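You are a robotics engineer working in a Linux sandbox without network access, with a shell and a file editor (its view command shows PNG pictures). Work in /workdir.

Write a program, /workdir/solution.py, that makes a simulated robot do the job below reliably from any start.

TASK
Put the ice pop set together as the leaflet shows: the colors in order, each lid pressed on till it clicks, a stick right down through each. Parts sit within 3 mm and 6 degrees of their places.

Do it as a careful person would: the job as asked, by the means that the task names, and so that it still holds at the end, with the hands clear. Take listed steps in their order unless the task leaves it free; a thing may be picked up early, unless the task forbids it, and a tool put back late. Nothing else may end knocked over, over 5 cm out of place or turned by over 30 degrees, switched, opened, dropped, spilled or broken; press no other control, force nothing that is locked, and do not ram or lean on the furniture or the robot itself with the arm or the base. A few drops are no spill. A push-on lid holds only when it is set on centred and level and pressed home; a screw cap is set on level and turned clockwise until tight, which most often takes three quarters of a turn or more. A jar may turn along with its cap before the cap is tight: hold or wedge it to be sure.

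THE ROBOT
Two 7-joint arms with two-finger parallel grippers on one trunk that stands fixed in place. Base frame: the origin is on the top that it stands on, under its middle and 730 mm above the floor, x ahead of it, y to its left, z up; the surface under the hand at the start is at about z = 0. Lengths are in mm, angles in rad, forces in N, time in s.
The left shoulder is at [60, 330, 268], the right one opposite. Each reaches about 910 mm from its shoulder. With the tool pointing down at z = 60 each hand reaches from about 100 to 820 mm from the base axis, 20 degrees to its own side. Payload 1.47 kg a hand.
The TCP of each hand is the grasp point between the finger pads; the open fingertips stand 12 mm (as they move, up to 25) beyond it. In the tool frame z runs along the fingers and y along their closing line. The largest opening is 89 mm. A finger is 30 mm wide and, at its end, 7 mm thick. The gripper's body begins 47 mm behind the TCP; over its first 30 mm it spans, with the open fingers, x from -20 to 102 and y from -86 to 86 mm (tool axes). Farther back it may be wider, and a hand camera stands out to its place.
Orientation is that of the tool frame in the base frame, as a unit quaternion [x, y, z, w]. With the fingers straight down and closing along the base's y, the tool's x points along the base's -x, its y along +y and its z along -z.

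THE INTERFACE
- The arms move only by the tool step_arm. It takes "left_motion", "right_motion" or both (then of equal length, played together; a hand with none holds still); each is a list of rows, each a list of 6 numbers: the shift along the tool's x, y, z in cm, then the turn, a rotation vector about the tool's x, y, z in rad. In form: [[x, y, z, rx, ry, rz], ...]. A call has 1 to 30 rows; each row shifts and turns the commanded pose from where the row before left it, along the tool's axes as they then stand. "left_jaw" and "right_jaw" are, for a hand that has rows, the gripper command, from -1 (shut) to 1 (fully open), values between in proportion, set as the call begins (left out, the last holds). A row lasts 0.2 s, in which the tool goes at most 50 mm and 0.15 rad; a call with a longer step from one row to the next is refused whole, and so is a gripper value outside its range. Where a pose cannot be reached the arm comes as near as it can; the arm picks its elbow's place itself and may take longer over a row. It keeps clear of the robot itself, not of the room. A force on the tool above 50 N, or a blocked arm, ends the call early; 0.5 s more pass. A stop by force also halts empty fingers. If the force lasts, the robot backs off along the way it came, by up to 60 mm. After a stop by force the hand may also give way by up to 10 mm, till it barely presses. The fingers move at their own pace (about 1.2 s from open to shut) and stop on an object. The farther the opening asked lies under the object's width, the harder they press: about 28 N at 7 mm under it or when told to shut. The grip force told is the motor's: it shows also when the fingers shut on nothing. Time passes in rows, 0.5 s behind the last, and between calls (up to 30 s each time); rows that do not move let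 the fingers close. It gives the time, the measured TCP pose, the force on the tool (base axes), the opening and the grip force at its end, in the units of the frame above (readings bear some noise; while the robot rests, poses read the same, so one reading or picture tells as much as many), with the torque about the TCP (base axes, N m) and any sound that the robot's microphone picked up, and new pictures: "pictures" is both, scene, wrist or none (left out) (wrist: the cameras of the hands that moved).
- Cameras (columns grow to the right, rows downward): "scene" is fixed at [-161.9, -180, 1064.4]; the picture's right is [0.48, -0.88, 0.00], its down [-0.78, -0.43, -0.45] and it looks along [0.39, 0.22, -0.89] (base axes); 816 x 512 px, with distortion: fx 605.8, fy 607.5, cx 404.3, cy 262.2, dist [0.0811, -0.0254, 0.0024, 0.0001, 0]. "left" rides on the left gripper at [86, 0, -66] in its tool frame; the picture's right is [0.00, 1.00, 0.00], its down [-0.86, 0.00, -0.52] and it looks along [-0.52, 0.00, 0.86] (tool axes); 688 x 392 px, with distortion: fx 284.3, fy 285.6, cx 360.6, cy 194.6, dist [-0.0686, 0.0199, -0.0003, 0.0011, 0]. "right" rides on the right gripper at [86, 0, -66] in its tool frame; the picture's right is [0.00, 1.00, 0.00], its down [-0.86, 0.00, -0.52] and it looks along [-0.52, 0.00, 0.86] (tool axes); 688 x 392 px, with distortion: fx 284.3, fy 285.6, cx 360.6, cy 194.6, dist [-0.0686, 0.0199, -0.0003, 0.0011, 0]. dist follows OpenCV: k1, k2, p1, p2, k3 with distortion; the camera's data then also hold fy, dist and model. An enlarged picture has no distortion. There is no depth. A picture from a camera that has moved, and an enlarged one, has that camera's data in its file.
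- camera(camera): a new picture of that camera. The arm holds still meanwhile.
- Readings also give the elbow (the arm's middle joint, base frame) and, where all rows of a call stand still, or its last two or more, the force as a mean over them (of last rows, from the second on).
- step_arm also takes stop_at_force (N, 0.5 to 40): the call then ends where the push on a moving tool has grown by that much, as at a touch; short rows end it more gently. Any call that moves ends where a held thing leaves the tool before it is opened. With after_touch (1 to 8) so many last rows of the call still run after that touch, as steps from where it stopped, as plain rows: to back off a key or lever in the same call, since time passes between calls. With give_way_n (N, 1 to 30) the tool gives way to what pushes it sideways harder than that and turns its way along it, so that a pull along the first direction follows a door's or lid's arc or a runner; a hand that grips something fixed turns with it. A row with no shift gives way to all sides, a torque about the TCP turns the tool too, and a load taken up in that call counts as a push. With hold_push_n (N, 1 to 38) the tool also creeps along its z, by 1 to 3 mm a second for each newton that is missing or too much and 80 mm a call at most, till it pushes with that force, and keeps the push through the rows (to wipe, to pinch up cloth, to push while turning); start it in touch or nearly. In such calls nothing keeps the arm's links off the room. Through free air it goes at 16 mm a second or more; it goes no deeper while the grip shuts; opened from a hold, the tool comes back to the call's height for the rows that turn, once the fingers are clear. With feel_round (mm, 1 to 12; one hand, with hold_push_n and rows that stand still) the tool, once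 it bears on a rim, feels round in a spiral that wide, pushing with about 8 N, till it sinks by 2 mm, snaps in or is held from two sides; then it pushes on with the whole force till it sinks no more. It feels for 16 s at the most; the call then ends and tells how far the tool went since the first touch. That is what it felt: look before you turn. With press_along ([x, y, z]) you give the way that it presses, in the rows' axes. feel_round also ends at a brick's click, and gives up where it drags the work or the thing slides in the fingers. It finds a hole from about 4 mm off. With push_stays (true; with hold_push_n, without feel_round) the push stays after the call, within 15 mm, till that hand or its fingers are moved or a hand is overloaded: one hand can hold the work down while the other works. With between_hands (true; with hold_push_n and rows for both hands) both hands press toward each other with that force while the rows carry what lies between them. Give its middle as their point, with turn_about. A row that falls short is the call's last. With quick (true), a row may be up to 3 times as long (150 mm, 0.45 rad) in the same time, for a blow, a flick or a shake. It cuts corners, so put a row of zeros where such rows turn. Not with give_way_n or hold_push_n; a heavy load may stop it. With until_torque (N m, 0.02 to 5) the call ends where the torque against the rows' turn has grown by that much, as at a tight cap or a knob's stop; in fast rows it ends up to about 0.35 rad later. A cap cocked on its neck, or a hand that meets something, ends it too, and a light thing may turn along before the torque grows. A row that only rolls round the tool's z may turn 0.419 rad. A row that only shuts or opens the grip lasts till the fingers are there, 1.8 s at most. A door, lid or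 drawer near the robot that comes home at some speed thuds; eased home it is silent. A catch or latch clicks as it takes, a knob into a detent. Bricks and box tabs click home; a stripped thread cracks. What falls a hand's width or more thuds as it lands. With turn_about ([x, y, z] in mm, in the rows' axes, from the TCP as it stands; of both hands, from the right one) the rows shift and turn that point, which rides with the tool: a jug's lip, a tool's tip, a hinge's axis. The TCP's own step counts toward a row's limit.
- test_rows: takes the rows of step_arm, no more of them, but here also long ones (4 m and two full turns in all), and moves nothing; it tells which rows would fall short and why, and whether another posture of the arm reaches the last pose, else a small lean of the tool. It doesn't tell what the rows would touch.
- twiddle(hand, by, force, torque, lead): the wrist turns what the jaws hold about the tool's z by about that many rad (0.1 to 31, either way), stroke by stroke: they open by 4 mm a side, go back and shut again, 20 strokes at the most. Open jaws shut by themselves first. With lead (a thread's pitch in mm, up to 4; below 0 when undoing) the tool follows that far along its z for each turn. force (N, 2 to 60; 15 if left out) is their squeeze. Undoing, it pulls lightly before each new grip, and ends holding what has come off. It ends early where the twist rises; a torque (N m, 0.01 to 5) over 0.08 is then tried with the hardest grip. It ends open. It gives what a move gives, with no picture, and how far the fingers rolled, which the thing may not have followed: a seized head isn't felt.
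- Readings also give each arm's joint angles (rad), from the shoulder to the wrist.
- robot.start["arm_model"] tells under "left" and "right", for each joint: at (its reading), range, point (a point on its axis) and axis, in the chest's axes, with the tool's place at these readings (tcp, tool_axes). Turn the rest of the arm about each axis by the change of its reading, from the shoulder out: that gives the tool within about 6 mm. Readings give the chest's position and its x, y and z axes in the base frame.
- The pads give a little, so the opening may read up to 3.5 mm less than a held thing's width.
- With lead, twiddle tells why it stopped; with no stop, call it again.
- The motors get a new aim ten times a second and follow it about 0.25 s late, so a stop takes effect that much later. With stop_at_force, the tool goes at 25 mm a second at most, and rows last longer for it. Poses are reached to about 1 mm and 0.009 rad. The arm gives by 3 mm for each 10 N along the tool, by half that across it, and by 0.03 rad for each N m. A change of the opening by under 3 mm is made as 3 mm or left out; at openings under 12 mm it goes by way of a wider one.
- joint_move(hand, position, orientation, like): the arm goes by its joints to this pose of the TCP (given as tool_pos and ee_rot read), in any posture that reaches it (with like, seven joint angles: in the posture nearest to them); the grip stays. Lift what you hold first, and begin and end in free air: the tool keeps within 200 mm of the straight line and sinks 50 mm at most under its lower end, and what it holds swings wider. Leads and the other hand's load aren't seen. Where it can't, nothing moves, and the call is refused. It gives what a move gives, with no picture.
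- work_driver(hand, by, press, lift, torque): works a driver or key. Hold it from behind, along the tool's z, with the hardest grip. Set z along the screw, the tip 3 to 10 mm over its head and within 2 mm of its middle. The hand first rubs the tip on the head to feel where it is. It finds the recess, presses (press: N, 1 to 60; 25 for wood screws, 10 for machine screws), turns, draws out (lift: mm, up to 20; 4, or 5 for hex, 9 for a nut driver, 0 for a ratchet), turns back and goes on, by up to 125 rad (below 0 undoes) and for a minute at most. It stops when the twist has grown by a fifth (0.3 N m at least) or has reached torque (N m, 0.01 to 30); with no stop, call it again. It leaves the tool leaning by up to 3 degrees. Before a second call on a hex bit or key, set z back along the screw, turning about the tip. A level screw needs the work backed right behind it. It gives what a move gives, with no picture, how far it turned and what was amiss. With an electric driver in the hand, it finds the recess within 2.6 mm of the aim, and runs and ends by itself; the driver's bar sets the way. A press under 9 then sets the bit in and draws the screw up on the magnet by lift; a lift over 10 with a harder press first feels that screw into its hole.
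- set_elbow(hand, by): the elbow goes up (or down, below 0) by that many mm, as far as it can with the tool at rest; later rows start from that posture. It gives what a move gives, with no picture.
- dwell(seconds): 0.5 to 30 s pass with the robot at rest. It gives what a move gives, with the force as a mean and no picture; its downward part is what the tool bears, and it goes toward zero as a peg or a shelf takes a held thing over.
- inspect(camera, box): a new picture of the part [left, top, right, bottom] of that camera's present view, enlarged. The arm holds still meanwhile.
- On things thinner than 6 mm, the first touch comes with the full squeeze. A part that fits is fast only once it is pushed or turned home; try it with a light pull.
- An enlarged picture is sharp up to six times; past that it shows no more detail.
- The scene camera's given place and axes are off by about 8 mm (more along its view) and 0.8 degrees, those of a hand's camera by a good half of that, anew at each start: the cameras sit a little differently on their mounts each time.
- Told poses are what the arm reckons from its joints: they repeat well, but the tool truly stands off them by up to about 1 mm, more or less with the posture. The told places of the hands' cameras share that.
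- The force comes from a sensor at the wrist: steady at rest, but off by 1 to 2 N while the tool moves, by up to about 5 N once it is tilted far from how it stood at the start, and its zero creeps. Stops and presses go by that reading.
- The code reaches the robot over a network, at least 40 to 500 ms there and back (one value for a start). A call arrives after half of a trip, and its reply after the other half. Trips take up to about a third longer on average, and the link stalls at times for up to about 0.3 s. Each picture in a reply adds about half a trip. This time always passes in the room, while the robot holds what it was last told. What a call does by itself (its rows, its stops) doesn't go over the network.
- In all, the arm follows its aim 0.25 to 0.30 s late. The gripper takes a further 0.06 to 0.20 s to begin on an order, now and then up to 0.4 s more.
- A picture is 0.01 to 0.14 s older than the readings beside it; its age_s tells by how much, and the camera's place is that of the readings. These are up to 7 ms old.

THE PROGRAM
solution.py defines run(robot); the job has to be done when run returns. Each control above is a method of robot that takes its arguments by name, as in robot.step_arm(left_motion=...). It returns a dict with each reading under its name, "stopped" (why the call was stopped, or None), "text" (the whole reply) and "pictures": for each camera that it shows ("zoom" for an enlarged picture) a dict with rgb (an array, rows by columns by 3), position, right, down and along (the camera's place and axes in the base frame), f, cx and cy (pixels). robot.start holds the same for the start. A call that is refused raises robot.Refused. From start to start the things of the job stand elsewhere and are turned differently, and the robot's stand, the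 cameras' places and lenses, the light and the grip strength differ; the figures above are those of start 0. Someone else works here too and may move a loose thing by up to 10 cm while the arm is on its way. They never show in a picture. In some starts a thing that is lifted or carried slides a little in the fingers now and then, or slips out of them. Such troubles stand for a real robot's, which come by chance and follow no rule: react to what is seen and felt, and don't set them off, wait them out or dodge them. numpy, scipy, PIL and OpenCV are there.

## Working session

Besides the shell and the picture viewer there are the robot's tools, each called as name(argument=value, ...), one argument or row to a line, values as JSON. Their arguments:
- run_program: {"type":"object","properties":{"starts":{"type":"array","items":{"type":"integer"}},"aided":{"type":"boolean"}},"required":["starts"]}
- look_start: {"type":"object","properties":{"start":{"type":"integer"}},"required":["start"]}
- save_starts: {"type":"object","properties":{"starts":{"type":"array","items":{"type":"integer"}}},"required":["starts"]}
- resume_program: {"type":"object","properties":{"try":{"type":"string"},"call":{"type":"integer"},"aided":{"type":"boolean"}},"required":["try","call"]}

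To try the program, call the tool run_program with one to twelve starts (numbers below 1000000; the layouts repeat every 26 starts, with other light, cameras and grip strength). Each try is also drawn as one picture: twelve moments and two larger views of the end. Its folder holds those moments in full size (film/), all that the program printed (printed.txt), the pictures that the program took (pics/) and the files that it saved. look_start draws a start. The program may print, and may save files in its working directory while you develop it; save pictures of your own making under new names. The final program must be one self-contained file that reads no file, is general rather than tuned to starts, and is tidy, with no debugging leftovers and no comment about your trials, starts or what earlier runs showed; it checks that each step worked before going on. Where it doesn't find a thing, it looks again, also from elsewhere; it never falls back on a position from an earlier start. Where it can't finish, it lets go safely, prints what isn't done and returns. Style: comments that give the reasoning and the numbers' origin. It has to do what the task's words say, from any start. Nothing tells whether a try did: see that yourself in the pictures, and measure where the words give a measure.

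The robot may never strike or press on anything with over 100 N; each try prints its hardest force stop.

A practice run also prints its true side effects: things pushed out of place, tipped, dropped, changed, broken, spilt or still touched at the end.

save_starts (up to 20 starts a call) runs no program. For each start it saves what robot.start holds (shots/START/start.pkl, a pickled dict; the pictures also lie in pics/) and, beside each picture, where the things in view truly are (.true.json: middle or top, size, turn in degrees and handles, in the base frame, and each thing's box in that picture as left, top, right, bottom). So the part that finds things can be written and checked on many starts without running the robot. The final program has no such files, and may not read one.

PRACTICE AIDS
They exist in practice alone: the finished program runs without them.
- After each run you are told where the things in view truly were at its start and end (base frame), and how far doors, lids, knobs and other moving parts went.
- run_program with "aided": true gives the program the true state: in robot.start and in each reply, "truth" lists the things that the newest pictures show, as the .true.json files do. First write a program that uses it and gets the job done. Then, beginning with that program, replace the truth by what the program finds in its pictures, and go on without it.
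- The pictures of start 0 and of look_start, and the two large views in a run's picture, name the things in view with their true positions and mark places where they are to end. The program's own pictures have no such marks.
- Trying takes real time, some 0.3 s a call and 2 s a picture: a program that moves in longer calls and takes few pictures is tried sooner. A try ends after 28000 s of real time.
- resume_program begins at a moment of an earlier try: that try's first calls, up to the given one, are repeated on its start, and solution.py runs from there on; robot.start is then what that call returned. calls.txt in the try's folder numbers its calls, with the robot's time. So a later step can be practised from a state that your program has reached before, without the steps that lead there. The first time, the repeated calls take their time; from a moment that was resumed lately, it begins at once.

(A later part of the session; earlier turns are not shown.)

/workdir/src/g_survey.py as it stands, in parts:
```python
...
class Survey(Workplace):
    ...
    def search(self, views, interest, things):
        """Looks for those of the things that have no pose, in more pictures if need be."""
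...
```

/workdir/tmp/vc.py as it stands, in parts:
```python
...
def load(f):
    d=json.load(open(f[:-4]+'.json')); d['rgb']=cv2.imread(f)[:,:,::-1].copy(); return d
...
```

View /workdir/runs/037_start19/film.png

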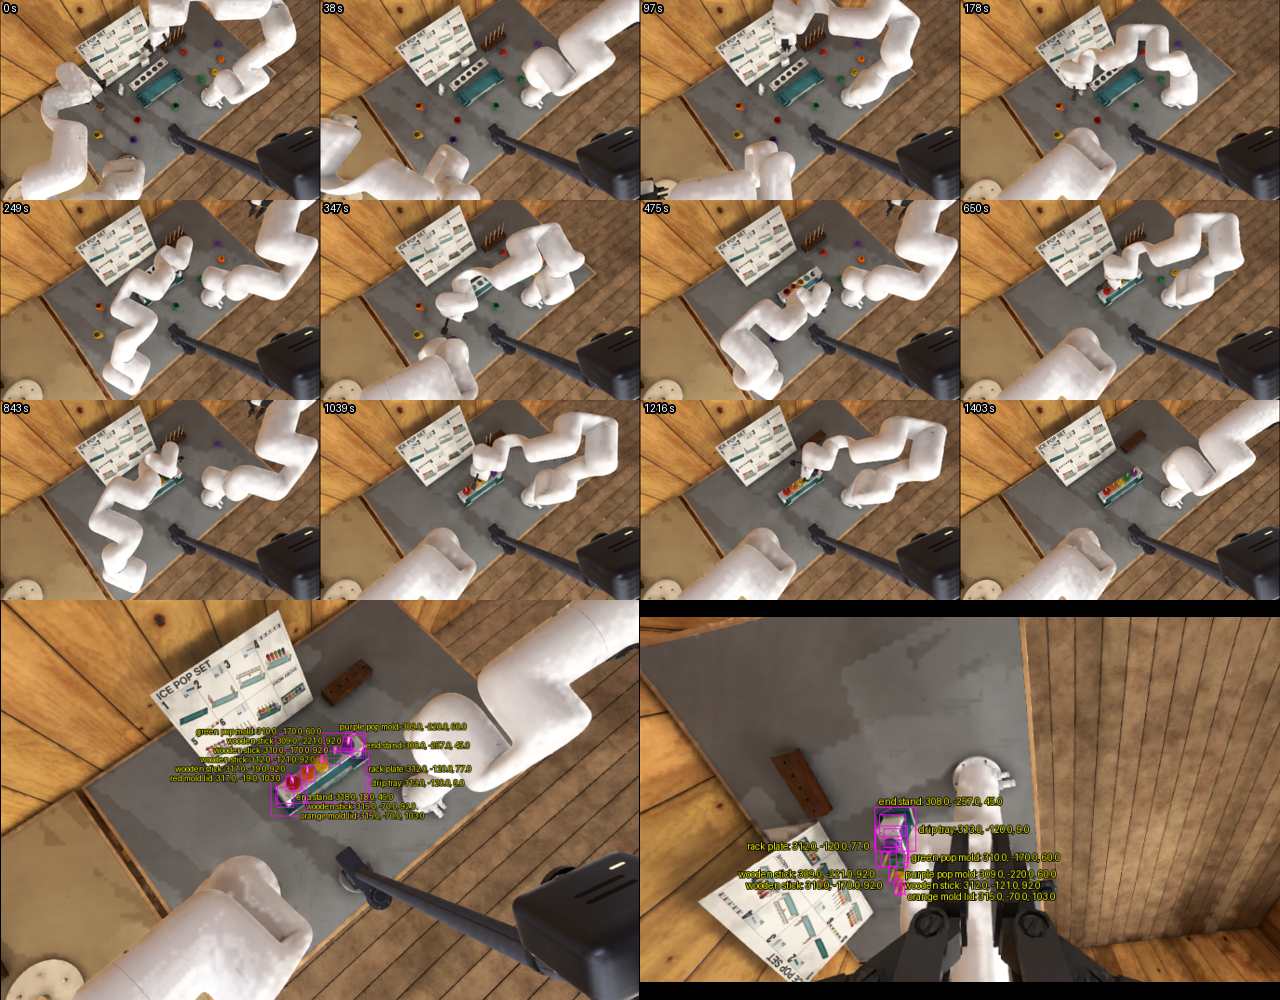

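```bash
cd /workdir && cat tmp/sm.py; cat tmp/seg.sh; python tmp/sm.py 037 | grep '^037' | cut -c200-900; W=170 tmp/seg.sh 037_start17 78 150
```

```text
# compact summary of runs: sm.py RUNPREFIX
import sys,glob,re
for d in sorted(sum((glob.glob('/workdir/runs/%s*'%a) for a in sys.argv[1:]),[])):
    L=open(d+'/log.txt').read().split('\n'); out=[]; cur=None; n=0; low=[]
    for l in L:
        m=re.match(r'   #(\d+)',l)
        if m: n=int(m.group(1))
        if l.startswith('PLAN'):
            m=re.match(r'PLAN (.*) (left|right) tilt (\S+) width (\S+) cost (\S+) (relay)?',l); nm=m.group(1).split(); nm=nm[0][0]+nm[1][0].upper() if len(nm)>1 else nm[0][2]
            out.append(' %s%s%s%s'%(nm,'<' if m.group(2)=='left' else '>',m.group(3) if m.group(3)!='0' else '','~' if m.group(6) else ''))
        elif l.startswith('TROUBLE'): out.append(' [#%d %s]'%(n,l[8:].replace('the ','').replace('in place ','').replace('does not go into its place','misfit').replace('is not where it was','missing').replace('slipped out of hand','DROP')[:70]))
        elif 'REFUSED' in l: out.append('!')
        elif l.startswith('test_rows') and 'every row' not in l: out.append('?')
        elif l.startswith('measure'):
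            m=re.match(r'measure (.*) share (\S+)',l)
            if 0.25<float(m.group(2))<0.55: low.append('#%d %s %s'%(n,m.group(1),m.group(2)))
        elif l.startswith('calibrate'): out.append(' cal:'+' '.join(l.split(' [')[0].split()[-3:]))
        elif l.startswith('identify'):
            m=re.match(r'identify (.*) (\S+) (\S+) \[',l)
            if float(m.group(2))<0.5: low.append('id %s %s/%s'%m.groups())
        elif l.startswith('CHECKPOINT') and 'survey' in l: out.append(' survey#%d'%n)
        elif l.startswith(('SEEN','NUDGE')): out.append('\n  '+l)
        elif re.match(r'[<\w>.]*(Error|Trouble|Missing|Blocked|Dropped|Misfit|Refused)',l): out.append('\n  END #%d %s'%(n,l[:150]))
    cp=[l for l in L if l.startswith('CHECKPOINT')]
    print(d.split('/')[-1]+':',''.join(out)); 
    if low: print('  low:','; '.join(low[:14]))
    if cp: print('  ',' '.join(cp[-1].split()[-4:]))
#!/bin/bash
# seg.sh RUN FROM TO : compact log between call numbers
awk -v a=$2 -v b=$3 '/^   #[0-9]+/{n=substr($1,2)+0} n>=a&&n<=b' /workdir/runs/$1/log.txt | grep -v "inspect\|test_rows every\|CHECKPOINT" | sed -E "s/\{.*\}//; s/ q \[[^]]*\]/$Q/; s/stopped in row.*force/STOP/; s/ t=[0-9.]+//; s/-0\.0/0/g; s/\.0([] ,])/\1/g; s/, / /g; s/^ +//; s/ +$//" | awk '/^fit picture/{printf " <%s>",$3;next}{printf "\n%s",$0}' | cut -c1-${W:-150}; echo
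-30~ yL< gL< [#544 green lid DROP] gL< pL> i> i> i> i> i> [#795 stick misfit]

30~ [#474 orange lid DROP] oL< [#526 orange lid misfit] yL<-30~ yL< gL<-23~!?!?!?!?!? gL< [#682 green lid misfit] pL>-30~ pL< i> i> i> i> i>




#78 step_ l [284.8 459.8 375.3] F [0.5 0.4 -0.5] gap 28.1
vantage [-50 0 0] 0.78 27.98
#79 joint l [198.7 391 147.1] F [0.1 0 -0.4] gap 28.1
measure stand share 0.93 pose [148 405.7 0 74.8 0 0] change [0.3 0.1 0 0.9 0 0] <1>
#82 joint l [150.6 404.9 147.6] F [0.2 -0.1 -0.6] gap 28.1
#84 step_ l [150.6 405.3 116.9] F [0 0.2 -0.5] gap 28.1
measure stand share 0.88 pose [148.3 405.6 0 75 0 0] change [0 -0.4 0 0.2 0 0] <2>
measure stand share 0.88 pose [148.3 405.6 0 75 0 0] change [0 -0.3 0 0.2 0 0] <3>
#86 step_ l [150.8 405.1 71.8] F [0.4 0.1 -0.5] gap 28.1
#87 step_ l [150.7 405.1 71.7] F [0 0.5 -0.3] gap 12.2
#88 step_ l [150.6 404.8 172.1] F [0.4 0.1 -0.9] gap 12.2
vantage [0 -70 0] 0.75 14.37
#89 REFUSED joint_move  it found no way there; nothing moved
#91 joint l [315.4 284.7 281.1] F [-0.2 -0.8 -0.5] gap 12.2
#92 joint l [344.2 218.4 232.9] F [0.2 -0.6 -0.6] gap 12.2
#93 joint l [288.3 183.2 171.3] F [-0.2 -0.1 -0.6] gap 12.2
measure tray share 0.98 pose [303.3 -22.8 -0.1 -85.4 0 0] change [-1 1.4 -0.1 -0.1 0 0] <4>
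vantage [-50 -70 0] 0.88 14.37
#96 joint l [337.8 188.3 171.2] F [0.2 0.2 -0.5] gap 12.2
measure stand share 0.72 pose [334.7 188.1 100.4 94.1 0.2 0.4] change [0 0.3 0.8 -0.1 0.3 -0.1] <5>
measure stand share 0.72 pose [334.7 188.1 100.3 94.1 0.2 0.4] change [0 0.4 0.7 -0.1 0.4 -0.1] <6>
measure stand share 0.40 pose [366.6 190.4 106.7 94.1 -0.2 -36.2] change [-0.2 0.2 -3.1 -0.2 -36.2 0.1] <7>
#99 joint l [294.2 114.2 231.4] F [0.2 0.1 -0.6] gap 12.2
#100 joint l [294.6 114.3 171.8] F [0.3 -0.1 -0.1] gap 12.2
#102 step_ l [294.7 114.7 102.5] F [0.1 0.1 -0.4] gap 12.2
#103 step_ l [294.7 115.1 93.3] F [0.5 0.6 -0.2] gap 12.2  STOP on the tool changed by as much as w
#104 step_ l [294.9 114.8 81.7] F [-0.1 0.4 1.2] gap 12.2  STOP on the tool changed by as much as w
#105 step_ l [295.1 115 81.7] F [0.2 0.6 1] gap 12.2  STOP on the tool changed by as much as w
touch stand off [0.5 0.44 6.78]
TROUBLE in place the stand does not go into its place
#106 step_ l [295.4 115.3 171.1] F [0.1 0.1 -0.6] gap 12.2
vantage [0 -70 0] 0.75 15.06
#107 joint l [287.6 183.2 231.9] F [-0.2 0 -0.9] gap 12.2
#108 joint l [287.6 183.4 171.3] F [0 -0.2 -0.3] gap 12.2
measure tray share 0.99 pose [302.4 -22.2 0 -85 0 0] change [-0.7 -1.8 0 0.4 0 0] <8>
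vantage [-50 -70 0] 0.88 15.06
#111 joint l [338 187.6 171.7] F [0.2 0.4 -0.6] gap 12.2
measure stand share 0.61 pose [331.4 187.7 97.7 94.6 0.1 1.7] change [-2.4 0.4 -2.9 0.3 1.5 0] <9>
measure stand share 0.70 pose [332 187.7 90.8 94.1 0.3 -2.4] change [-5.7 0.5 -9.9 -0.2 -2.6 -0.2] <10>
measure stand share 0.39 pose [313.8 186.9 108.8 94.2 -0.6 11.6] change [-10.8 0.3 7.1 0 11.3 0.8] <11>
#114 joint l [294.8 114.9 234.5] F [0.1 0 -0.7] gap 12.2
#115 joint l [295 114.5 174.2] F [0.2 0.2 -0.7] gap 12.2
#117 step_ l [294.3 114.9 106.2] F [-0.1 -0.2 -0.7] gap 12.2
#118 step_ l [294.3 115.1 85.6] F [-0.2 0.3 1.2] gap 12.2  STOP on the tool changed by as much as w
#119 step_ l [294.5 115 85.6] F [-0.3 0.5 1] gap 12.2  STOP on the tool changed by as much as w
touch stand off [-0.18 0.14 7.62]
TROUBLE in place the stand does not go into its place
#120 step_ l [294.9 115.4 174] F [0.1 0 -0.4] gap 12.2
vantage [0 -70 50] 0.73 40.00
#121 joint l [287.7 182.8 221] F [0.3 0.3 -0.3] gap 12.2
measure tray share 0.95 pose [302.4 -23.9 -0.1 -85 0 0] change [1.6 -0.1 -0.1 0 0 0] <12>
vantage [-50 -70 0] 0.82 11.64
#124 joint l [338.1 187.3 171.8] F [0.5 0.2 -0.3] gap 12.2
measure stand share 0.66 pose [331 187.2 99.4 94.6 0.1 1.2] change [-1 -0.1 1.7 0.1 -0.4 0] <13>
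measure stand share 0.77 pose [331.6 187.3 91.5 94.6 0.2 4.7] change [2.9 0 -6.4 0.1 3.2 0] <14>
measure stand share 0.49 pose [313 185.8 103.9 94.7 -0.2 12.2] change [-8.8 -0.4 4.9 0.2 10.6 0.4] <15>
#127 joint l [290.1 112.4 180.8] F [0.3 -0.2 -0.6] gap 12.2
#129 step_ l [290.6 112.9 112.4] F [0.3 0.1 -0.2] gap 12.2
#130 step_ l [290.3 113.5 84.9] F [0.3 0.5 1.1] gap 12.2  STOP on the tool changed by as much as w
#131 step_ l [290.4 113.5 84.8] F [0 0.3 0.4] gap 12.2  STOP on the tool changed by as much as w
touch stand off [0.24 0.75 0.48]
#132 step_ l [290.4 113.5 84.8] F [0 0.1 -0.5] gap 22
#133 step_ l [289.4 112.6 150.4] F [0 0.1 -0.3] gap 22
measure stand share 0.87 pose [290.1 114.3 4 95.1 0 0] change [0.1 0.2 0 0.1 0 0] <16>
measure stand share 0.87 pose [290.2 114.3 4 95.1 0 0] change [0.1 0.2 0 0.1 0 0] <17>
placed stand off seat [-0.7 -0.1 0 -179.9 0 0] in tray [-138.7 -0.1 4 -179.9 0 0]
PLAN stand left tilt 0 width 12 cost 0.70  [472.9 229 66.9 -39.9 0 -180] [314.4 -161.3 70.9 -175 0 180]
#135 step_ l [289.4 112.7 150.2] F [0.2 0 -0.4] gap 28.1
vantage [0 0 0] 0.85 33.15
#136 joint l [473.1 228.9 203.7] F [0.1 -0.6 -0.2] gap 28.1
#137 joint l [473 228.8 143.5] F [0.2 -0.5 -0.2] gap 28.1
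measure stand share 0.91 pose [471.7 230.4 0 50.1 0 0] change [0.3 1.8 0 -0.1 0 0] <18>
#140 joint l [471.9 230.3 143.7] F [0.6 -0.4 0] gap 28.1
#142 step_ l [471.6 230.3 112.5] F [0.4 -0.7 0.3] gap 28.1
measure stand share 0.94 pose [471.4 230.2 0.2 49.9 0 0] change [-0.4 0.1 0.2 -0.1 0 0] <19>
#144 step_ l [471.6 230.4 66.7] F [0.5 -0.9 -0.1] gap 28.1
#145 step_ l [471.7 230.4 66.9] F [0.6 -0.8 0] gap 12.2
#146 step_ l [471.5 230.5 166.6] F [0.5 -0.6 -0.6] gap 12.2
vantage [-50 0 0] 0.78 15.02
#147 joint l [471.1 230.7 228] F [0.9 -0.7 -0.2] gap 12.2
#148 joint l [364.7 -156.7 167.7] F [1 -0.1 -0.6] gap 12.2
measure tray share 1.00 pose [302.3 -22.7 0.1 -84.9 0 0] change [-1.1 0.2 0.1 0.1 0 0] <20>
vantage [0 0 0] 0.71 15.02
```

```bash
cd /workdir && cat tmp/fs.py; python tmp/fs.py 037_start17 5 10 14 7
```

```text
import sys,cv2,numpy as np
run=sys.argv[1]; ims=[cv2.imread(f'/workdir/runs/{run}/fits/{int(n):03d}.jpg') for n in sys.argv[2:]]
cols=2 if len(ims)<=6 else 3
W=1376//cols; ims=[cv2.resize(i,(W,int(W*392/688)),interpolation=cv2.INTER_AREA) for i in ims]
while len(ims)%cols: ims.append(ims[0]*0)
cv2.imwrite('/workdir/tmp/a.png',np.vstack([np.hstack(ims[i:i+cols]) for i in range(0,len(ims),cols)]))
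```

View /workdir/tmp/a.png

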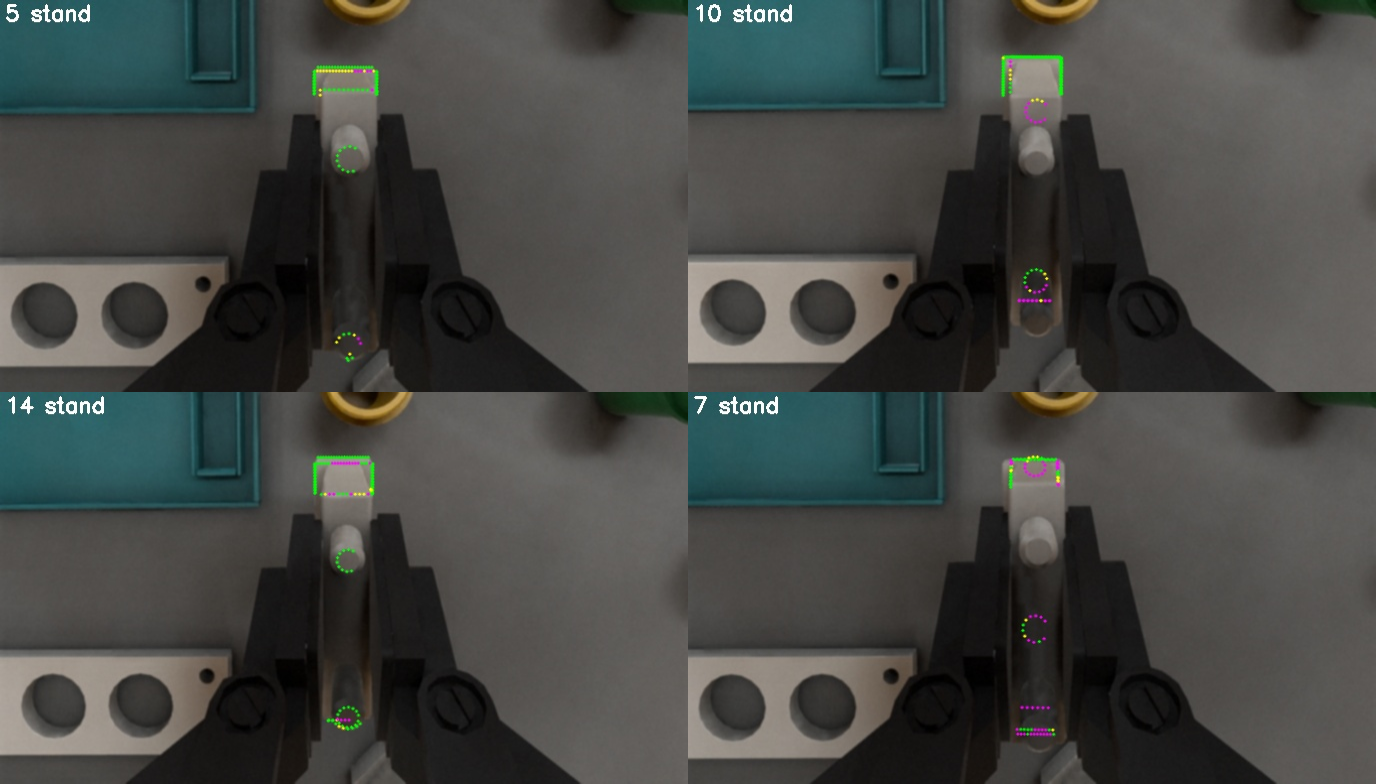

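save_starts(
  starts=[900001,900013,900027,900040,900055,900068,900071,900089,900094,900102,900116,900123],
)

```text
shots/900001: start.pkl, pics/000_scene.true.json, pics/000_right.true.json, pics/000_left.true.json
shots/900013: start.pkl, pics/000_scene.true.json, pics/000_right.true.json, pics/000_left.true.json
start 900027: the simulator could not run this start; take another
shots/900040: start.pkl, pics/000_scene.true.json, pics/000_right.true.json, pics/000_left.true.json
shots/900055: start.pkl, pics/000_scene.true.json, pics/000_right.true.json, pics/000_left.true.json
shots/900068: start.pkl, pics/000_scene.true.json, pics/000_right.true.json, pics/000_left.true.json
shots/900071: start.pkl, pics/000_scene.true.json, pics/000_right.true.json, pics/000_left.true.json
shots/900089: start.pkl, pics/000_scene.true.json, pics/000_right.true.json, pics/000_left.true.json
shots/900094: start.pkl, pics/000_scene.true.json, pics/000_right.true.json, pics/000_left.true.json
shots/900102: start.pkl, pics/000_scene.true.json, pics/000_right.true.json, pics/000_left.true.json
shots/900116: start.pkl, pics/000_scene.true.json, pics/000_right.true.json, pics/000_left.true.json
shots/900123: start.pkl, pics/000_scene.true.json, pics/000_right.true.json, pics/000_left.true.json
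```

```bash
cd /workdir && ls shots | tr '\n' ' '; ls shots/0 shots/0/pics; python -c "
import json;t=json.load(open('/workdir/shots/0/pics/000_scene.true.json'));print(str(t)[:900])"; cat tmp/sheet.py | head -40
```

```text
0 1 10 11 12 13 14 15 16 17 18 19 2 20 21 22 23 24 25 3 4 5 6 7 8 9 900001 900013 900040 900055 900068 900071 900089 900094 900102 900116 900123 shots/0:
pics
start.pkl

shots/0/pics:
000_left.json
000_left.png
000_left.true.json
000_right.json
000_right.png
000_right.true.json
000_scene.json
000_scene.png
000_scene.true.json
{'time_s': 0.0, 'things': [{'name': 'drip tray', 'centre': [260.0, 24.0, 9.0], 'size': [320.0, 100.0, 18.0], 'yaw': -84.0, 'tilt': 0, 'foot_top_z': [0.0, 18.0], 'box': [323, 242, 500, 352]}, {'name': 'end stand', 'centre': [331.0, 374.0, 41.0], 'size': [20.0, 56.0, 82.0], 'yaw': 134.0, 'tilt': 0, 'foot_top_z': [0.0, 82.0], 'box': [268, 160, 286, 203]}, {'name': 'end stand', 'centre': [364.0, 298.0, 41.0], 'size': [20.0, 56.0, 82.0], 'yaw': 67.0, 'tilt': 0, 'foot_top_z': [0.0, 82.0], 'box': [301, 166, 333, 205]}, {'name': 'rack plate', 'centre': [405.0, 1.0, 5.0], 'size': [300.0, 56.0, 10.0], 'yaw': -95.0, 'tilt': 0, 'foot_top_z': [0.0, 10.0], 'box': [386, 193, 529, 292]}, {'name': 'red pop mold', 'centre': [450.0, 248.0, 40.0], 'size': [43.0, 43.0, 80.0], 'yaw': 85.0, 'tilt': 0, 'foot_top_z': [0.0, 80.0], 'box': [348, 144, 370, 181]}, {'name': 'wooden stick', 'centre': [396.0, -209.0, 73
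import cv2,sys,glob,numpy as np,os
out=sys.argv[1]; cols=int(sys.argv[2]); fs=sys.argv[3:]
ims=[]
for f in fs:
    im=cv2.imread(f)
    if "fits" not in f and "scene" not in f and "film" not in f and not os.environ.get('NOFLIP'): im=im[::-1,::-1]
    sc=min(688/im.shape[1],392/im.shape[0])
    im=cv2.resize(im,None,fx=sc,fy=sc,interpolation=cv2.INTER_AREA) if abs(sc-1)>.01 else im
    c=np.zeros((392,688,3),np.uint8); c[:im.shape[0],:im.shape[1]]=im[:392,:688]
    cv2.putText(c,os.path.basename(f),(5,18),0,.55,(0,255,255),1); ims.append(c)
while len(ims)%cols: ims.append(ims[0]*0)
cv2.imwrite(out,np.vstack([np.hstack(ims[i:i+cols]) for i in range(0,len(ims),cols)]))
```

```bash
cd /workdir && cat > tmp/leaf.py <<'EOF'
import glob,pickle,numpy as np,cv2,json,re
from scipy.spatial.transform import Rotation
lay={}
for f in sorted(glob.glob('/workdir/runs/0[23]*_start*/survey.pkl')):
    n=int(re.search(r'start(\d+)',f).group(1))%26
    try:
        p=dict(pickle.load(open(f,'rb'))['things'][:1]).get('leaflet')
    except Exception: continue
    if p is not None: lay[n]=p
print(sorted(lay))
ims=[]
for d in sorted(glob.glob('/workdir/shots/9000*')+glob.glob('/workdir/shots/9001*')):
    n=int(d.split('/')[-1])
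    if n%26 not in lay: continue
    S=pickle.load(open(d+'/start.pkl','rb')); best=None
    for cam in ('scene',):
        p=S['pictures'][cam]; P=lay[n%26]
        c=np.array([[0,230,320],[0,-230,320],[0,-230,-15],[0,230,-15]],float)@P[:3,:3].T+P[:3,3]-p['position']
        x=c@np.array([p['right'],p['down'],p['along']]).T
        uv=x[:,:2]/x[:,2:]*p['f']+[p['cx'],p['cy']]
        H=cv2.getPerspectiveTransform(uv.astype('f4'),np.array([[0,0],[344,0],[344,250],[0,250]],'f4'))
        im=cv2.warpPerspective(np.array(p['rgb'],np.uint8)[:,:,::-1].copy(),H,(344,250),flags=cv2.INTER_CUBIC)
    cv2.putText(im,'%d (%d)'%(n,n%26),(150,16),0,.5,(0,0,255),1); ims.append(im)
while len(ims)%4: ims.append(ims[0]*0)
cv2.imwrite('/workdir/tmp/a.png',np.vstack([np.hstack(ims[i:i+4]) for i in range(0,len(ims),4)]))
EOF
python tmp/leaf.py
```

```text
[0, 1, 2, 3, 4, 5, 6, 7, 8, 9, 10, 11, 12, 13, 14, 15, 16, 17, 18, 19, 20, 21, 22, 23, 24, 25]
```

View /workdir/tmp/a.png

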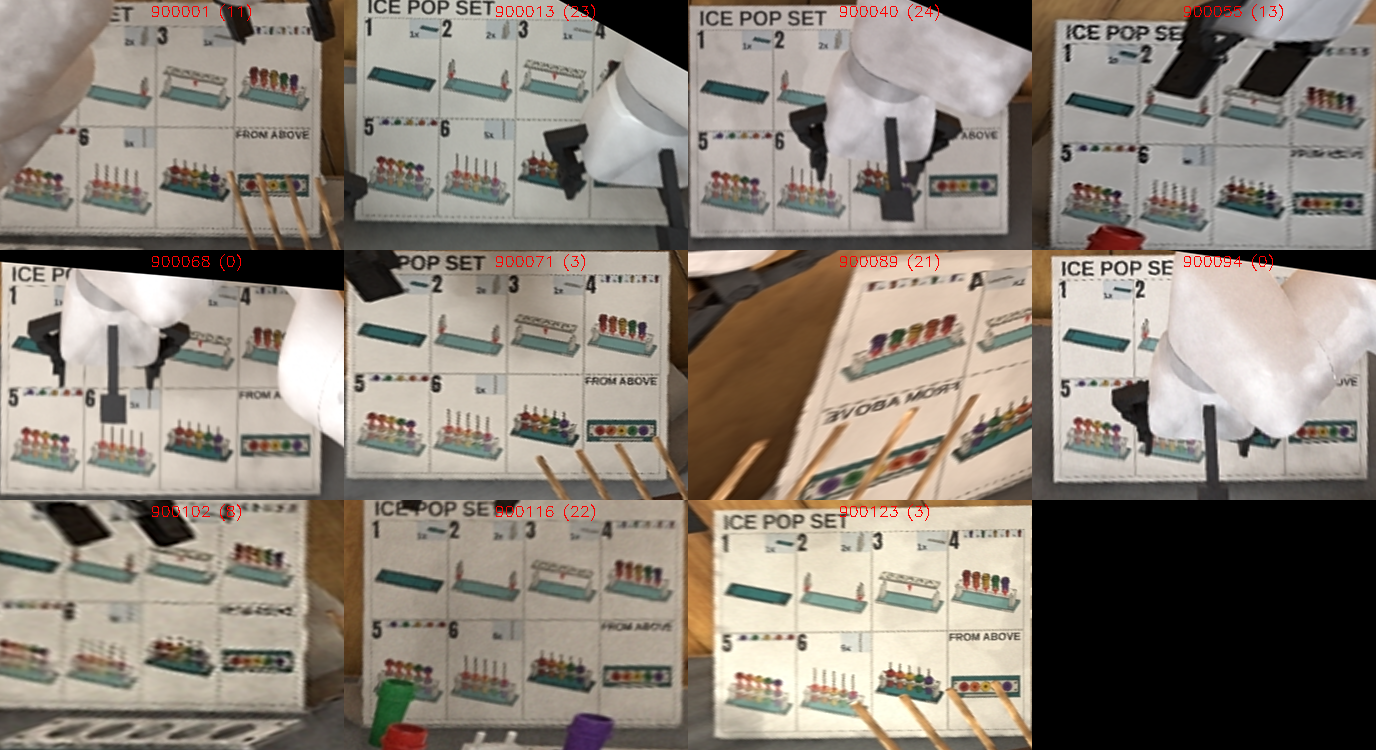

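```bash
cd /workdir && for d in runs/03[3-7]*; do echo -n "$d "; grep "identify leaflet" $d/log.txt | tr '\n' ' ' | sed 's/identify leaflet//g'; echo; done; for d in runs/02[6-9]* runs/03[0-2]*; do echo -n "$d "; grep "identify leaflet" $d/log.txt | tail -1 | tr '\n' ' ' | sed 's/identify leaflet//g'; echo; done
```

```text
runs/033_start10  0.80 0.26 [532.1, -156.5, 0.1, -4.0, 30.0, -0.0]  0.80 0.61 [531.6, -154.1, 0.1, -4.1, 30.0, -0.0] 
runs/033_start11  0.76 0.30 [531.9, -92.4, 0.1, 4.2, 30.0, 0.0]  0.77 0.61 [535.1, -91.0, 0.1, 3.2, 30.0, -0.0] 
runs/033_start14  0.70 0.32 [528.2, 132.0, 0.1, -4.6, 30.0, 0.0]  0.73 0.62 [527.2, 134.5, 0.1, -4.5, 30.0, 0.0] 
runs/033_start15  0.75 0.50 [532.6, 52.1, 0.1, -1.7, 30.0, 0.0]  0.75 0.53 [533.4, 47.7, 0.1, -1.9, 30.0, 0.0] 
runs/033_start16  0.76 0.60 [542.9, 142.9, 0.1, -1.2, 30.0, -0.0]  0.76 0.60 [544.9, 143.9, 0.1, -0.9, 30.0, 0.0] 
runs/033_start17  0.69 0.41 [540.5, 87.9, 0.1, 0.9, 30.0, -0.0]  0.70 0.67 [543.0, 88.3, 0.1, 0.7, 30.0, -0.0] 
runs/034_start17 
runs/035_start17  0.69 0.38 [540.9, 88.2, 0.1, 0.9, 30.0, -0.0]  0.70 0.56 [542.6, 88.5, 0.1, 0.8, 30.0, -0.0] 
runs/035_start18  0.73 0.32 [539.8, -84.3, 0.1, 47.9, 30.0, 0.0]  0.73 0.67 [543.7, -80.2, 0.1, 47.8, 30.0, -0.0] 
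runs/035_start19  0.77 0.42 [538.2, -66.5, 0.1, 0.1, 30.0, -0.0]  0.77 0.53 [540.3, -66.9, 0.1, 0.4, 30.0, -0.0] 
runs/035_start20  0.53 0.30 [526.1, -19.3, 0.1, -4.2, 30.0, 0.0]  0.54 0.57 [525.5, -16.1, 0.1, -4.9, 30.0, 0.0] 
runs/035_start21  0.54 0.21 [731.9, -227.9, 0.1, -98.0, 30.0, 0.0]  0.54 0.40 [732.0, -227.9, 0.1, -97.5, 30.0, 0.0] 
runs/035_start22  0.76 0.39 [527.5, 259.9, 0.1, 6.4, 30.0, -0.0]  0.76 0.53 [528.1, 260.4, 0.1, 6.9, 30.0, -0.0] 
runs/036_start12  0.63 0.37 [502.4, 46.0, 0.1, 43.6, 30.0, -0.0]  0.64 0.58 [502.8, 44.3, 0.1, 43.9, 30.0, 0.0] 
runs/036_start19  0.77 0.45 [538.5, -66.8, 0.1, 0.1, 30.0, -0.0]  0.77 0.59 [539.9, -67.4, 0.1, 0.3, 30.0, -0.0] 
runs/036_start22  0.76 0.42 [527.2, 259.6, 0.1, 6.5, 30.0, 0.0]  0.76 0.51 [528.0, 260.1, 0.1, 6.6, 30.0, -0.0] 
runs/036_start23  0.72 0.32 [539.4, -90.8, 0.1, 5.2, 30.0, -0.0]  0.75 0.50 [538.0, -85.6, 0.1, 4.0, 30.0, -0.0] 
runs/036_start24  0.63 0.36 [536.5, 49.4, 0.1, 3.1, 30.0, -0.0]  0.63 0.57 [537.1, 51.1, 0.1, 3.1, 30.0, -0.0] 
runs/036_start25  0.63 0.47 [543.3, -52.2, 0.1, -2.6, 30.0, -0.0]  0.63 0.53 [543.7, -51.7, 0.1, -2.5, 30.0, -0.0] 
runs/037_start0  0.67 0.37 [484.8, -90.8, 0.1, 1.4, 30.0, -0.0]  0.67 0.49 [486.8, -91.8, 0.1, 1.1, 30.0, 0.0] 
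runs/037_start12  0.68 0.42 [500.3, 45.4, 0.1, 42.9, 30.0, -0.0]  0.69 0.56 [502.2, 46.7, 0.1, 43.6, 30.0, -0.0] 
runs/037_start17  0.69 0.39 [540.8, 88.0, 0.1, 0.8, 30.0, -0.0]  0.70 0.72 [542.9, 88.5, 0.1, 0.7, 30.0, -0.0] 
runs/037_start19  0.77 0.45 [538.6, -66.6, 0.1, 0.1, 30.0, -0.0]  0.77 0.59 [539.8, -66.4, 0.1, 0.3, 30.0, -0.0] 
runs/037_start22  0.76 0.40 [527.4, 259.9, 0.1, 6.4, 30.0, 0.0]  0.76 0.57 [528.3, 260.3, 0.1, 6.7, 30.0, -0.0] 
runs/037_start4  0.74 0.48 [541.3, 244.2, 0.1, 0.6, 30.0, 0.0]  0.76 0.53 [540.9, 239.0, 0.1, 0.7, 30.0, 0.0] 
runs/026_start1  0.78 0.61 [544.3, 30.1, 0.0, -0.6, 30.0, 0.0] 
runs/026_start2  0.75 0.53 [535.2, -81.0, 0.0, 3.6, 30.0, -0.0] 
runs/026_start3  0.74 0.66 [484.3, 19.8, 0.0, 42.2, 30.0, -0.0] 
runs/026_start4  0.77 0.61 [541.4, 240.5, 0.0, 0.7, 30.0, 0.0] 
runs/027_start3  0.74 0.62 [484.5, 19.7, 0.0, 42.0, 30.0, -0.0] 
runs/027_start4  0.77 0.50 [540.7, 239.1, 0.0, 0.7, 30.0, 0.0] 
runs/027_start5  0.70 0.60 [521.4, -121.3, 0.0, -6.1, 30.0, -0.0] 
runs/027_start6  0.71 0.71 [430.8, -11.4, 0.0, 46.0, 30.0, -0.0] 
runs/028_start4 
runs/029_start10  0.78 0.44 [528.0, -155.3, 0.1, -3.5, 30.0, -0.0] 
runs/029_start11  0.78 0.65 [535.2, -91.2, 0.1, 3.1, 30.0, -0.0] 
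runs/029_start6  0.71 0.71 [429.8, -12.1, 0.1, 46.0, 30.0, 0.0] 
runs/029_start7  0.71 0.45 [528.1, -10.5, 0.1, 1.5, 30.0, -0.0] 
runs/029_start8  0.62 0.34 [484.2, -75.2, 0.1, 0.4, 30.0, 0.0] 
runs/029_start9  0.76 0.55 [553.9, -1.7, 0.1, 0.1, 30.0, -0.0] 
runs/030_start10  0.78 0.45 [527.8, -155.4, 0.1, -3.4, 30.0, 0.0] 
runs/030_start11  0.78 0.63 [535.3, -92.2, 0.1, 3.2, 30.0, -0.0] 
runs/030_start13  0.73 0.63 [524.4, 0.8, 0.1, -6.4, 30.0, -0.0] 
runs/030_start14  0.74 0.58 [527.4, 134.9, 0.1, -4.4, 30.0, 0.0] 
runs/030_start6  0.71 0.65 [430.9, -11.7, 0.1, 45.9, 30.0, -0.0] 
runs/030_start8  0.65 0.65 [482.2, -73.5, 0.1, 0.3, 30.0, -0.0] 
runs/031_start14 
runs/032_start14 
```

View /workdir/shots/21/pics/000_scene.png

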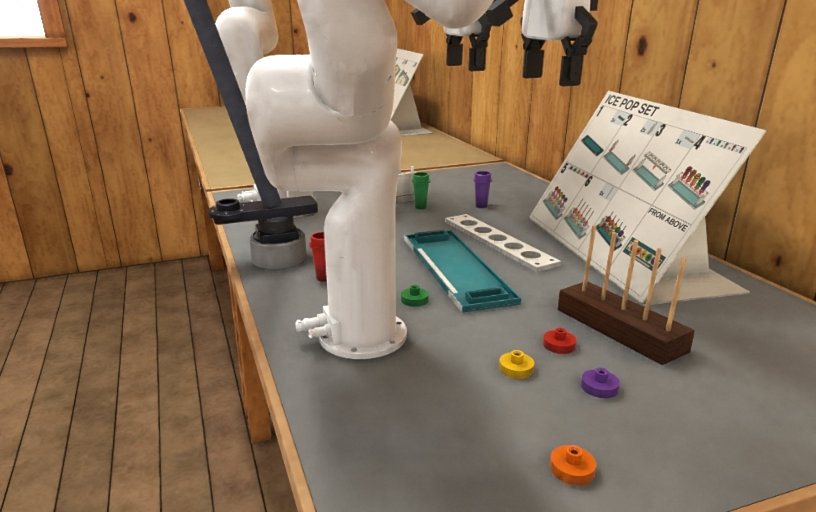

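```bash
cd /workdir && cat tmp/off.py; cat tmp/t_id.py; cat tmp/dev.py | head -40; ls runs/035_start21 runs/035_start21/pics | head -40
```

```text
# offline workplace from a checkpoint
exec(open('/workdir/tmp/dev.py').read())
def offline(path,cls=None):
    S=pickle.load(open(path,'rb'))
    class R:
        class Refused(Exception): pass
        start=dict(S['start'])
    R.start.update(S['readings'])
    w=(cls or Assembly)(R); w.sides=S['sides']
    for t,(n,p,s) in zip(w.things,S['things']): t.pose,t.seated=p,s
    for t,(b,f) in zip(w.things,S.get('more',[])): t.base,t.former=b and w.things[b],f
    w.stands=[w.things[k] for k in S['stands']]; w.floor=85
    d=os.path.dirname(path)
    for a,m in zip(w.arms,S['mounts']):
        a.mount=m; a.view=View(loadpic(sorted(glob.glob(d+'/pics/*_%s.png'%a.hand))[-1]),m,10)
    return w
def P(p): return np.round(np.r_[p[:3,3],Rotation.from_matrix(p[:3,:3]).as_euler('ZYX',degrees=True)]).astype(int).tolist()
exec(open('tmp/dev.py').read()+open('src/z_dev.py').read().replace("open('log.txt','w')","sys.stdout"))
def rebuild(run):
    S=pickle.load(open(run+'/survey.pkl','rb'))
    class R: start=S['start']
    w=Survey(R); views=[]
    for a,m in zip(w.arms,S['mounts']): a.mount=m
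    fs=sorted(f for f in glob.glob(run+'/pics/*.png') if f.endswith(('left.png','right.png')) and '/000_' not in f)
    for f,(n,h,rd) in zip(fs,S['keep']):
        w.readings.update(rd); arm=w.arms[h=='right']
        views.append(View(loadpic(f),arm.mount,arm.gap,robot=w.links(arm),arm=arm))
    return w,views,S
def draw_all(w,views,out='/workdir/tmp/a.png',cols=2,mask=True):
    ims=[]
    for v in views:
        im=np.clip(v.rgb*v.gray,0,255).astype(np.uint8)[:,:,::-1].copy()
        for th in v.robot+w.known():
            cs=cv2.findContours(v.silhouette(th),cv2.RETR_EXTERNAL,cv2.CHAIN_APPROX_SIMPLE)[0]; cv2.drawContours(im,cs,-1,(255,100,0) if th.name=='robot' else (0,255,0),1)
        if mask: im[v.likeness('white')>.5,2]=255
        ims.append(im[::-1,::-1])
    sheet(ims,cols,out)
if __name__=='__main__':
  for run in sys.argv[1:]:
    w,views,S=rebuild(run); t=time.time()
    w.sides=find_table(views); print(run,[(round(np.degrees(np.arctan2(n[1],n[0]))),round(p),bool(s)) for n,p,s in w.sides])
    w.identify(views,w.things); print(time.time()-t)
    draw_all(w,views[:10],mask=False)
import json,glob,pickle,time,sys,os
exec(''.join(open(f).read() for f in sorted(glob.glob('/workdir/src/[a-y]_*.py'))))
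np.set_printoptions(precision=2,suppress=True,linewidth=170)
def keep(*a): pass
def loadpic(f):
    d=json.load(open(f[:-4]+'.json')); d['rgb']=cv2.imread(f)[:,:,::-1].copy(); return d
def overlay(view,things,others=None,rgb=None,scale=1):
    im=np.clip(view.rgb*view.gray,0,255).astype(np.uint8)[:,:,::-1].copy() if rgb is None else rgb[:,:,::-1].copy()
    im=cv2.resize(im,None,fx=scale,fy=scale,interpolation=cv2.INTER_CUBIC)
    for t in things:
        e=Edges(view,t,others or Solids([]))
        if not len(e.points): continue
        e.match(t.pose,3); m=e.misses(t.pose); p=view.project(carry(t.pose,e.points))
        for q,w,mm in zip(p,e.weight,m):
            cv2.circle(im,tuple(np.rint(((q+.5)*scale-.5)*16).astype(int)),12,(0,255,0) if w>.5 and abs(mm)<1 else ((0,255,255) if w>.5 else (255,0,255)),-1,cv2.LINE_AA,4)
    return im[::-1,::-1]
def sheet(ims,cols,out='/workdir/tmp/a.png'):
    H=max(i.shape[0] for i in ims); W=max(i.shape[1] for i in ims)
    ims=[np.pad(i,((0,H-i.shape[0]),(0,W-i.shape[1]),(0,0))) for i in ims]
    while len(ims)%cols: ims.append(ims[0]*0)
    cv2.imwrite(out,np.vstack([np.hstack(ims[i:i+cols]) for i in range(0,len(ims),cols)]))
def p6(p): return np.r_[p[:3,3],Rotation.from_matrix(p[:3,:3]).as_euler('ZYX',degrees=True)]
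def s6(p): return np.r_[p[:3,3],Rotation.from_matrix(p[:3,:3]).as_rotvec(degrees=True)]
def note(*a): pass
def mkthing(n,p):
    sh={'leaflet':(BOARD,'white'),'tray':(TRAY,'teal'),'stick block':(BLOCK,'brown'),'rack plate':(PLATE,'white'),'stand':(STAND,'white'),'stick':(STICK,'wood')}.get(n) or ({'mold':MOLD,'lid':LID}[n.split()[1]],n.split()[0])
    return Thing(n,*sh,pose=p)
_J={}
def load_case(run,n):
    c=pickle.load(open(f'/workdir/runs/{run}/cases/{n:03d}.pkl','rb'))
    if run not in _J: _J[run]={f:json.load(open(f)) for f in glob.glob(f'/workdir/runs/{run}/pics/*zoom.json')}
    f=min(_J[run],key=lambda f:np.linalg.norm(np.array(_J[run][f]['position'])-c['told'][:3,3])+1e-4*abs(_J[run][f]['f']-c.get('f',0)))
    v=View(loadpic(f[:-5]+'.png'),c['mount'],c['gap'],c['gray'])
    return v,mkthing(*c['thing']),[mkthing(*o) for o in c['others']],c
runs/035_start21:
calls.txt
cases
cp_066.pkl
cp_098.pkl
cp_131.pkl
cp_176.pkl
cp_206.pkl
cp_238.pkl
cp_268.pkl
cp_297.pkl
cp_328.pkl
cp_356.pkl
cp_414.pkl
cp_454.pkl
cp_478.pkl
cp_528.pkl
cp_551.pkl
cp_600.pkl
cp_640.pkl
cp_669.pkl
cp_700.pkl
cp_730.pkl
cp_758.pkl
cp_783.pkl
cp_809.pkl
cp_837.pkl
film
film.png
fits
log.txt
pics
printed.txt
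solution.py
survey.pkl

runs/035_start21/pics:
000_left.json
000_left.png
000_right.json
```

```bash
cd /workdir && cat src/b_vision.py
```

```text
# ---------------------------------------------------------------------------------------------
# Pictures
# ---------------------------------------------------------------------------------------------

# Each paint's hue and how far it strays in light and shade, once the table is made gray.
HUES = {"red": (1, 9), "orange": (22, 8), "yellow": (46, 11), "green": (135, 22),
        "purple": (272, 25), "teal": (186, 18), "brown": (18, 14), "wood": (30, 12)}
TOOL_TO_CAMERA = frame((86.5, 0, -67), 0, -31.1) @ frame(yaw=90)   # as the robot tells it


def smoothstep(values, low, high):
    return np.clip((values - low) / (high - low), 0, 1)


class View:
    """A picture with its camera. mount is the camera's true pose in its told one; gray is the
    table's colour, which a wide picture measures for itself."""

    def __init__(self, picture, mount, gap, gray=None, robot=(), arm=None):
        self.arm = arm
        self.robot = list(robot)        # the robot's own links as they stood, which may be in view
        self.told = np.eye(4)
        axes = np.column_stack([picture[name] for name in ("right", "down", "along")])
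        self.told[:3, :3] = Rotation.from_matrix(axes).as_matrix()
        self.told[:3, 3] = picture["position"]
        self.focal = np.array([picture["f"], picture.get("fy", picture["f"])])
        self.centre = np.array([picture["cx"], picture["cy"]])
        self.lens = np.array(picture.get("dist", np.zeros(5)), float)
        self.height, self.width = picture["rgb"].shape[:2]
        self.remount(mount)
        self.mask_fingers(gap)
        rgb = cv2.GaussianBlur(picture["rgb"].astype(np.float32), (0, 0), 0.8)
        self.gray = self._table_colour(rgb) if gray is None else gray
        self.rgb = rgb / self.gray.astype(np.float32)          # the table is now about (1, 1, 1)
        self.hue, self.saturation, self.value = cv2.split(cv2.cvtColor(self.rgb, cv2.COLOR_RGB2HSV))

    def remount(self, mount):
        self.pose = self.told @ mount
        self.eye = self.pose[:3, 3]

    def mask_fingers(self, gap):
        fingers = self.draw(finger_shape(gap), self.told @ inverse(TOOL_TO_CAMERA))
        self.clear = ~cv2.dilate(fingers, np.ones((3, 3)), iterations=int(self.focal[0] / 40)).astype(bool)

    def with_gap(self, gap):
        view = copy.copy(self)
        view.mask_fingers(gap)
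        return view

    def from_tool(self, tool):
        """The same camera with the tool elsewhere, to tell what it would see from there."""
        view = copy.copy(self)
        view.told = tool @ TOOL_TO_CAMERA
        view.remount(np.eye(4))
        return view

    def sees(self, points, obstacles, step):
        pixels = self.project(points)
        seen = sample(self.clear.astype(np.uint8), pixels[None])[0] > 0
        seen[seen] = ~obstacles.hide(points[seen], self.eye, step)
        return seen

    def _table_colour(self, rgb):
        """The table is the commonest gray; the paper is twice as light, the fingers are black."""
        pixels = rgb[self.clear][::7]
        top = pixels.max(1)
        grays = pixels[(np.ptp(pixels, axis=1) < 0.26 * top) & (top > 45) & (top < 165)]
        if len(grays) < 100:
            return np.full(3, 100.0)
        level = grays.mean(1)
        return np.median(grays[abs(level / np.percentile(level, 40) - 1) < 0.25], axis=0)

    def project(self, points):
        local = (points - self.eye) @ self.pose[:3, :3]
        x, y = np.moveaxis(local[..., :2] / np.maximum(local[..., 2:], 5.0), -1, 0)
        k1, k2, p1, p2 = self.lens[:4]
        r = np.minimum(x * x + y * y, 2.5)      # the lens formula holds within the picture only
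        gain = 1 + r * (k1 + r * k2)
        bent = np.stack([x * gain + 2 * p1 * x * y * (r < 2.5) + p2 * (r + 2 * x * x) * (r < 2.5),
                         y * gain + p1 * (r + 2 * y * y) * (r < 2.5) + 2 * p2 * x * y * (r < 2.5)], -1)
        return bent * self.focal + self.centre

    def onto(self, pixels, z):
        """Where the pixels' rays meet the level z."""
        matrix = np.array([[self.focal[0], 0, self.centre[0]], [0, self.focal[1], self.centre[1]],
                           [0, 0, 1]])
        flat = cv2.undistortPoints(np.array(pixels, float).reshape(-1, 1, 2), matrix, self.lens)
        rays = np.c_[flat[:, 0], np.ones(len(flat))] @ self.pose[:3, :3].T
        return self.eye + rays * ((z - self.eye[2]) / np.minimum(rays[:, 2], -1e-3))[:, None]

    def inside(self, pixels, margin=0):
        return ((pixels >= margin) & (pixels <= (self.width - 1 - margin,
                                                 self.height - 1 - margin))).all(-1)

    def scale_at(self, point):
        """Pixels to the mm at that point."""
        return self.focal[0] / max((point - self.eye) @ self.pose[:3, 2], 30.0)

    def draw(self, shape, pose, window=None):
        """The shape's silhouette as a mask of the picture, or of a (left, top, right, bottom)."""
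        left, top, right, bottom = window or (0, 0, self.width, self.height)
        mask = np.zeros((bottom - top, right - left), np.uint8)
        loops = [(piece.corners, 1) for piece in shape.pieces] + [(h, 0) for h in shape.holes]
        for corners, paint in loops:
            pixels = self._in_front(carry(pose, corners))
            if len(pixels):
                hull = cv2.convexHull(np.rint((pixels - (left, top)) * 16).astype(np.int32))
                cv2.fillConvexPoly(mask, hull, paint, shift=4)
        return mask

    def _in_front(self, points):
        """The pixels of those points that are in front of the camera."""
        return np.clip(self.project(points[(points - self.eye) @ self.pose[:3, 2] > 5]), -8000, 8000)

    def silhouette(self, thing):
        return self.draw(thing.shape, thing.pose)

    def window(self, thing, grow=0.0):
        """(left, top, right, bottom) round the thing within the picture; None if out of view."""
        pixels = self._in_front(carry(thing.pose, thing.shape.corners))
        if not len(pixels):
            return None
        margin = grow * np.ptp(pixels, axis=0).min() + 3
        low = np.maximum(pixels.min(0) - margin, 0).astype(int)
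        high = np.minimum(pixels.max(0) + margin, (self.width, self.height)).astype(int)
        return (*low.tolist(), *high.tolist()) if (high - low > 4).all() else None

    def _hue_match(self, paint):
        hue, spread = HUES[paint]
        off = (180 - abs(abs(self.hue - hue) - 180)) / (1.2 * spread)
        return 1 / (1 + np.square(off * off))

    @functools.lru_cache(maxsize=32)
    def likeness(self, paint):
        """How much each pixel looks like that paint, from 0 to 1."""
        if paint == "white":
            # White in shade is no lighter than the table in the light, so compare it with the
            # table close by, sunlit patches included.
            table = self.table_mask(lightest=1.7).astype(np.float32)
            nearby = ((cv2.GaussianBlur(table * self.value, (0, 0), 9) + 0.01)
                      / (cv2.GaussianBlur(table, (0, 0), 9) + 0.01))
            like = smoothstep(self.value / nearby, 1.12, 1.4) * smoothstep(-self.saturation, -0.3, -0.2)
        else:
            like = self._hue_match(paint) * smoothstep(self.value, 0.08, 0.16)
            if paint == "brown":
                like *= smoothstep(self.saturation, 0.2, 0.35) * smoothstep(-self.value, -1.15, -0.85)
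            elif paint == "wood":       # paler than the orange parts, lighter than the block
                like *= (smoothstep(self.saturation, 0.15, 0.25) * smoothstep(-self.saturation, -0.72, -0.58)
                         * smoothstep(self.value, 0.8, 1.1))
            elif paint in COLOURS[:3]:
                like *= smoothstep(self.saturation, 0.35, 0.5)
            else:
                like *= smoothstep(self.saturation, 0.2, 0.35)
        return like.astype(np.float32)

    @functools.lru_cache(maxsize=8)
    def slopes(self, paint, blur, coarse):
        """The height of steps in that paint, along the columns and along the rows. The likeness
        ignores shading, which suits a coarse search; the plain amount puts edges where they are."""
        if paint == "light":
            amount = self.value
        elif paint == "any":
            red, green, blue = cv2.split(self.rgb)
            level = (red + green + blue) / 3 + 0.2
            amount = cv2.merge([0.8 * np.log(level), (red - blue) / level, (green - (red + blue) / 2) / level])
        elif paint == "white":
            amount = self.rgb.min(2)
        elif coarse:
            amount = self.likeness(paint)
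        else:
            amount = self._hue_match(paint) * self.saturation * self.value
        amount = cv2.GaussianBlur(amount.astype(np.float32), (0, 0), blur)
        return np.dstack(np.gradient(amount, axis=(1, 0))) * np.float32(2.5 * np.hypot(blur, 1))

    def table_mask(self, lightest=1.22):
        """Large plain gray areas, up to that much lighter than the table mostly is."""
        level = cv2.GaussianBlur(self.value, (0, 0), 1.2)
        slope = np.hypot(*np.gradient(np.log(level + 0.05)))
        plain = (self.saturation < 0.2) & (level > 0.45) & (slope < 0.025) & self.clear
        labels, count = ndimage.label(plain)
        ids = 1 + np.flatnonzero(np.bincount(labels.ravel(), minlength=count + 1)[1:] > 1500)
        if not len(ids):
            return np.zeros_like(plain)
        return np.isin(labels, ids[np.array(ndimage.median(level, labels, ids)) < lightest])


def find_table(views):
    """The gray table's four edges, from its wooden rim, as (outward normal, distance from the
    origin, whether it was seen). For an edge out of view, the distance is that of the farthest
    bit of table in view."""
    tops, rims = [], []
    for view in views:
        table = view.table_mask()
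        wood = (abs(wrapped(view.hue - 30)) < 14) & (view.saturation > 0.3) & (view.value > 0.9)
        beside = cv2.dilate(table.astype(np.uint8), np.ones((11, 11))).astype(bool)
        first = wood & ~cv2.erode(wood.astype(np.uint8), np.ones((3, 3))).astype(bool)
        for found, mask, stride in ((tops, table, 23), (rims, first & beside & view.clear, 1)):
            pixels = np.argwhere(mask)[::stride, ::-1]
            if len(pixels):
                points = view.onto(pixels, 0.0)
                found.append(points[np.linalg.norm(points - view.eye, axis=1) < 1100, :2])
    if not tops or not rims:
        return []
    tops, rims = np.vstack(tops), np.vstack(rims)

    def edge(angle):
        """The count of rim points on the best line with little table beyond it, and its place."""
        normal = np.array([np.cos(np.radians(angle)), np.sin(np.radians(angle))])
        most, bound = np.percentile(tops @ normal, [88, 98])
        counts, places = np.histogram(rims @ normal, np.arange(most, bound + 300, 4.0))
        counts = np.convolve(counts, [1, 2, 1], "same")
        return counts.max(), places[counts.argmax()], normal, bound

    square = max(np.arange(0, 90, 0.5),
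                 key=lambda angle: sum(edge(angle + 90 * k)[0] ** 2 for k in range(4)))
    sides = []
    for angle in square + 90 * np.arange(4):
        count, place, normal, bound = edge(angle)
        sides.append((np.r_[normal, 0.0], place if count > 60 else bound, count > 60))
    return sides
```

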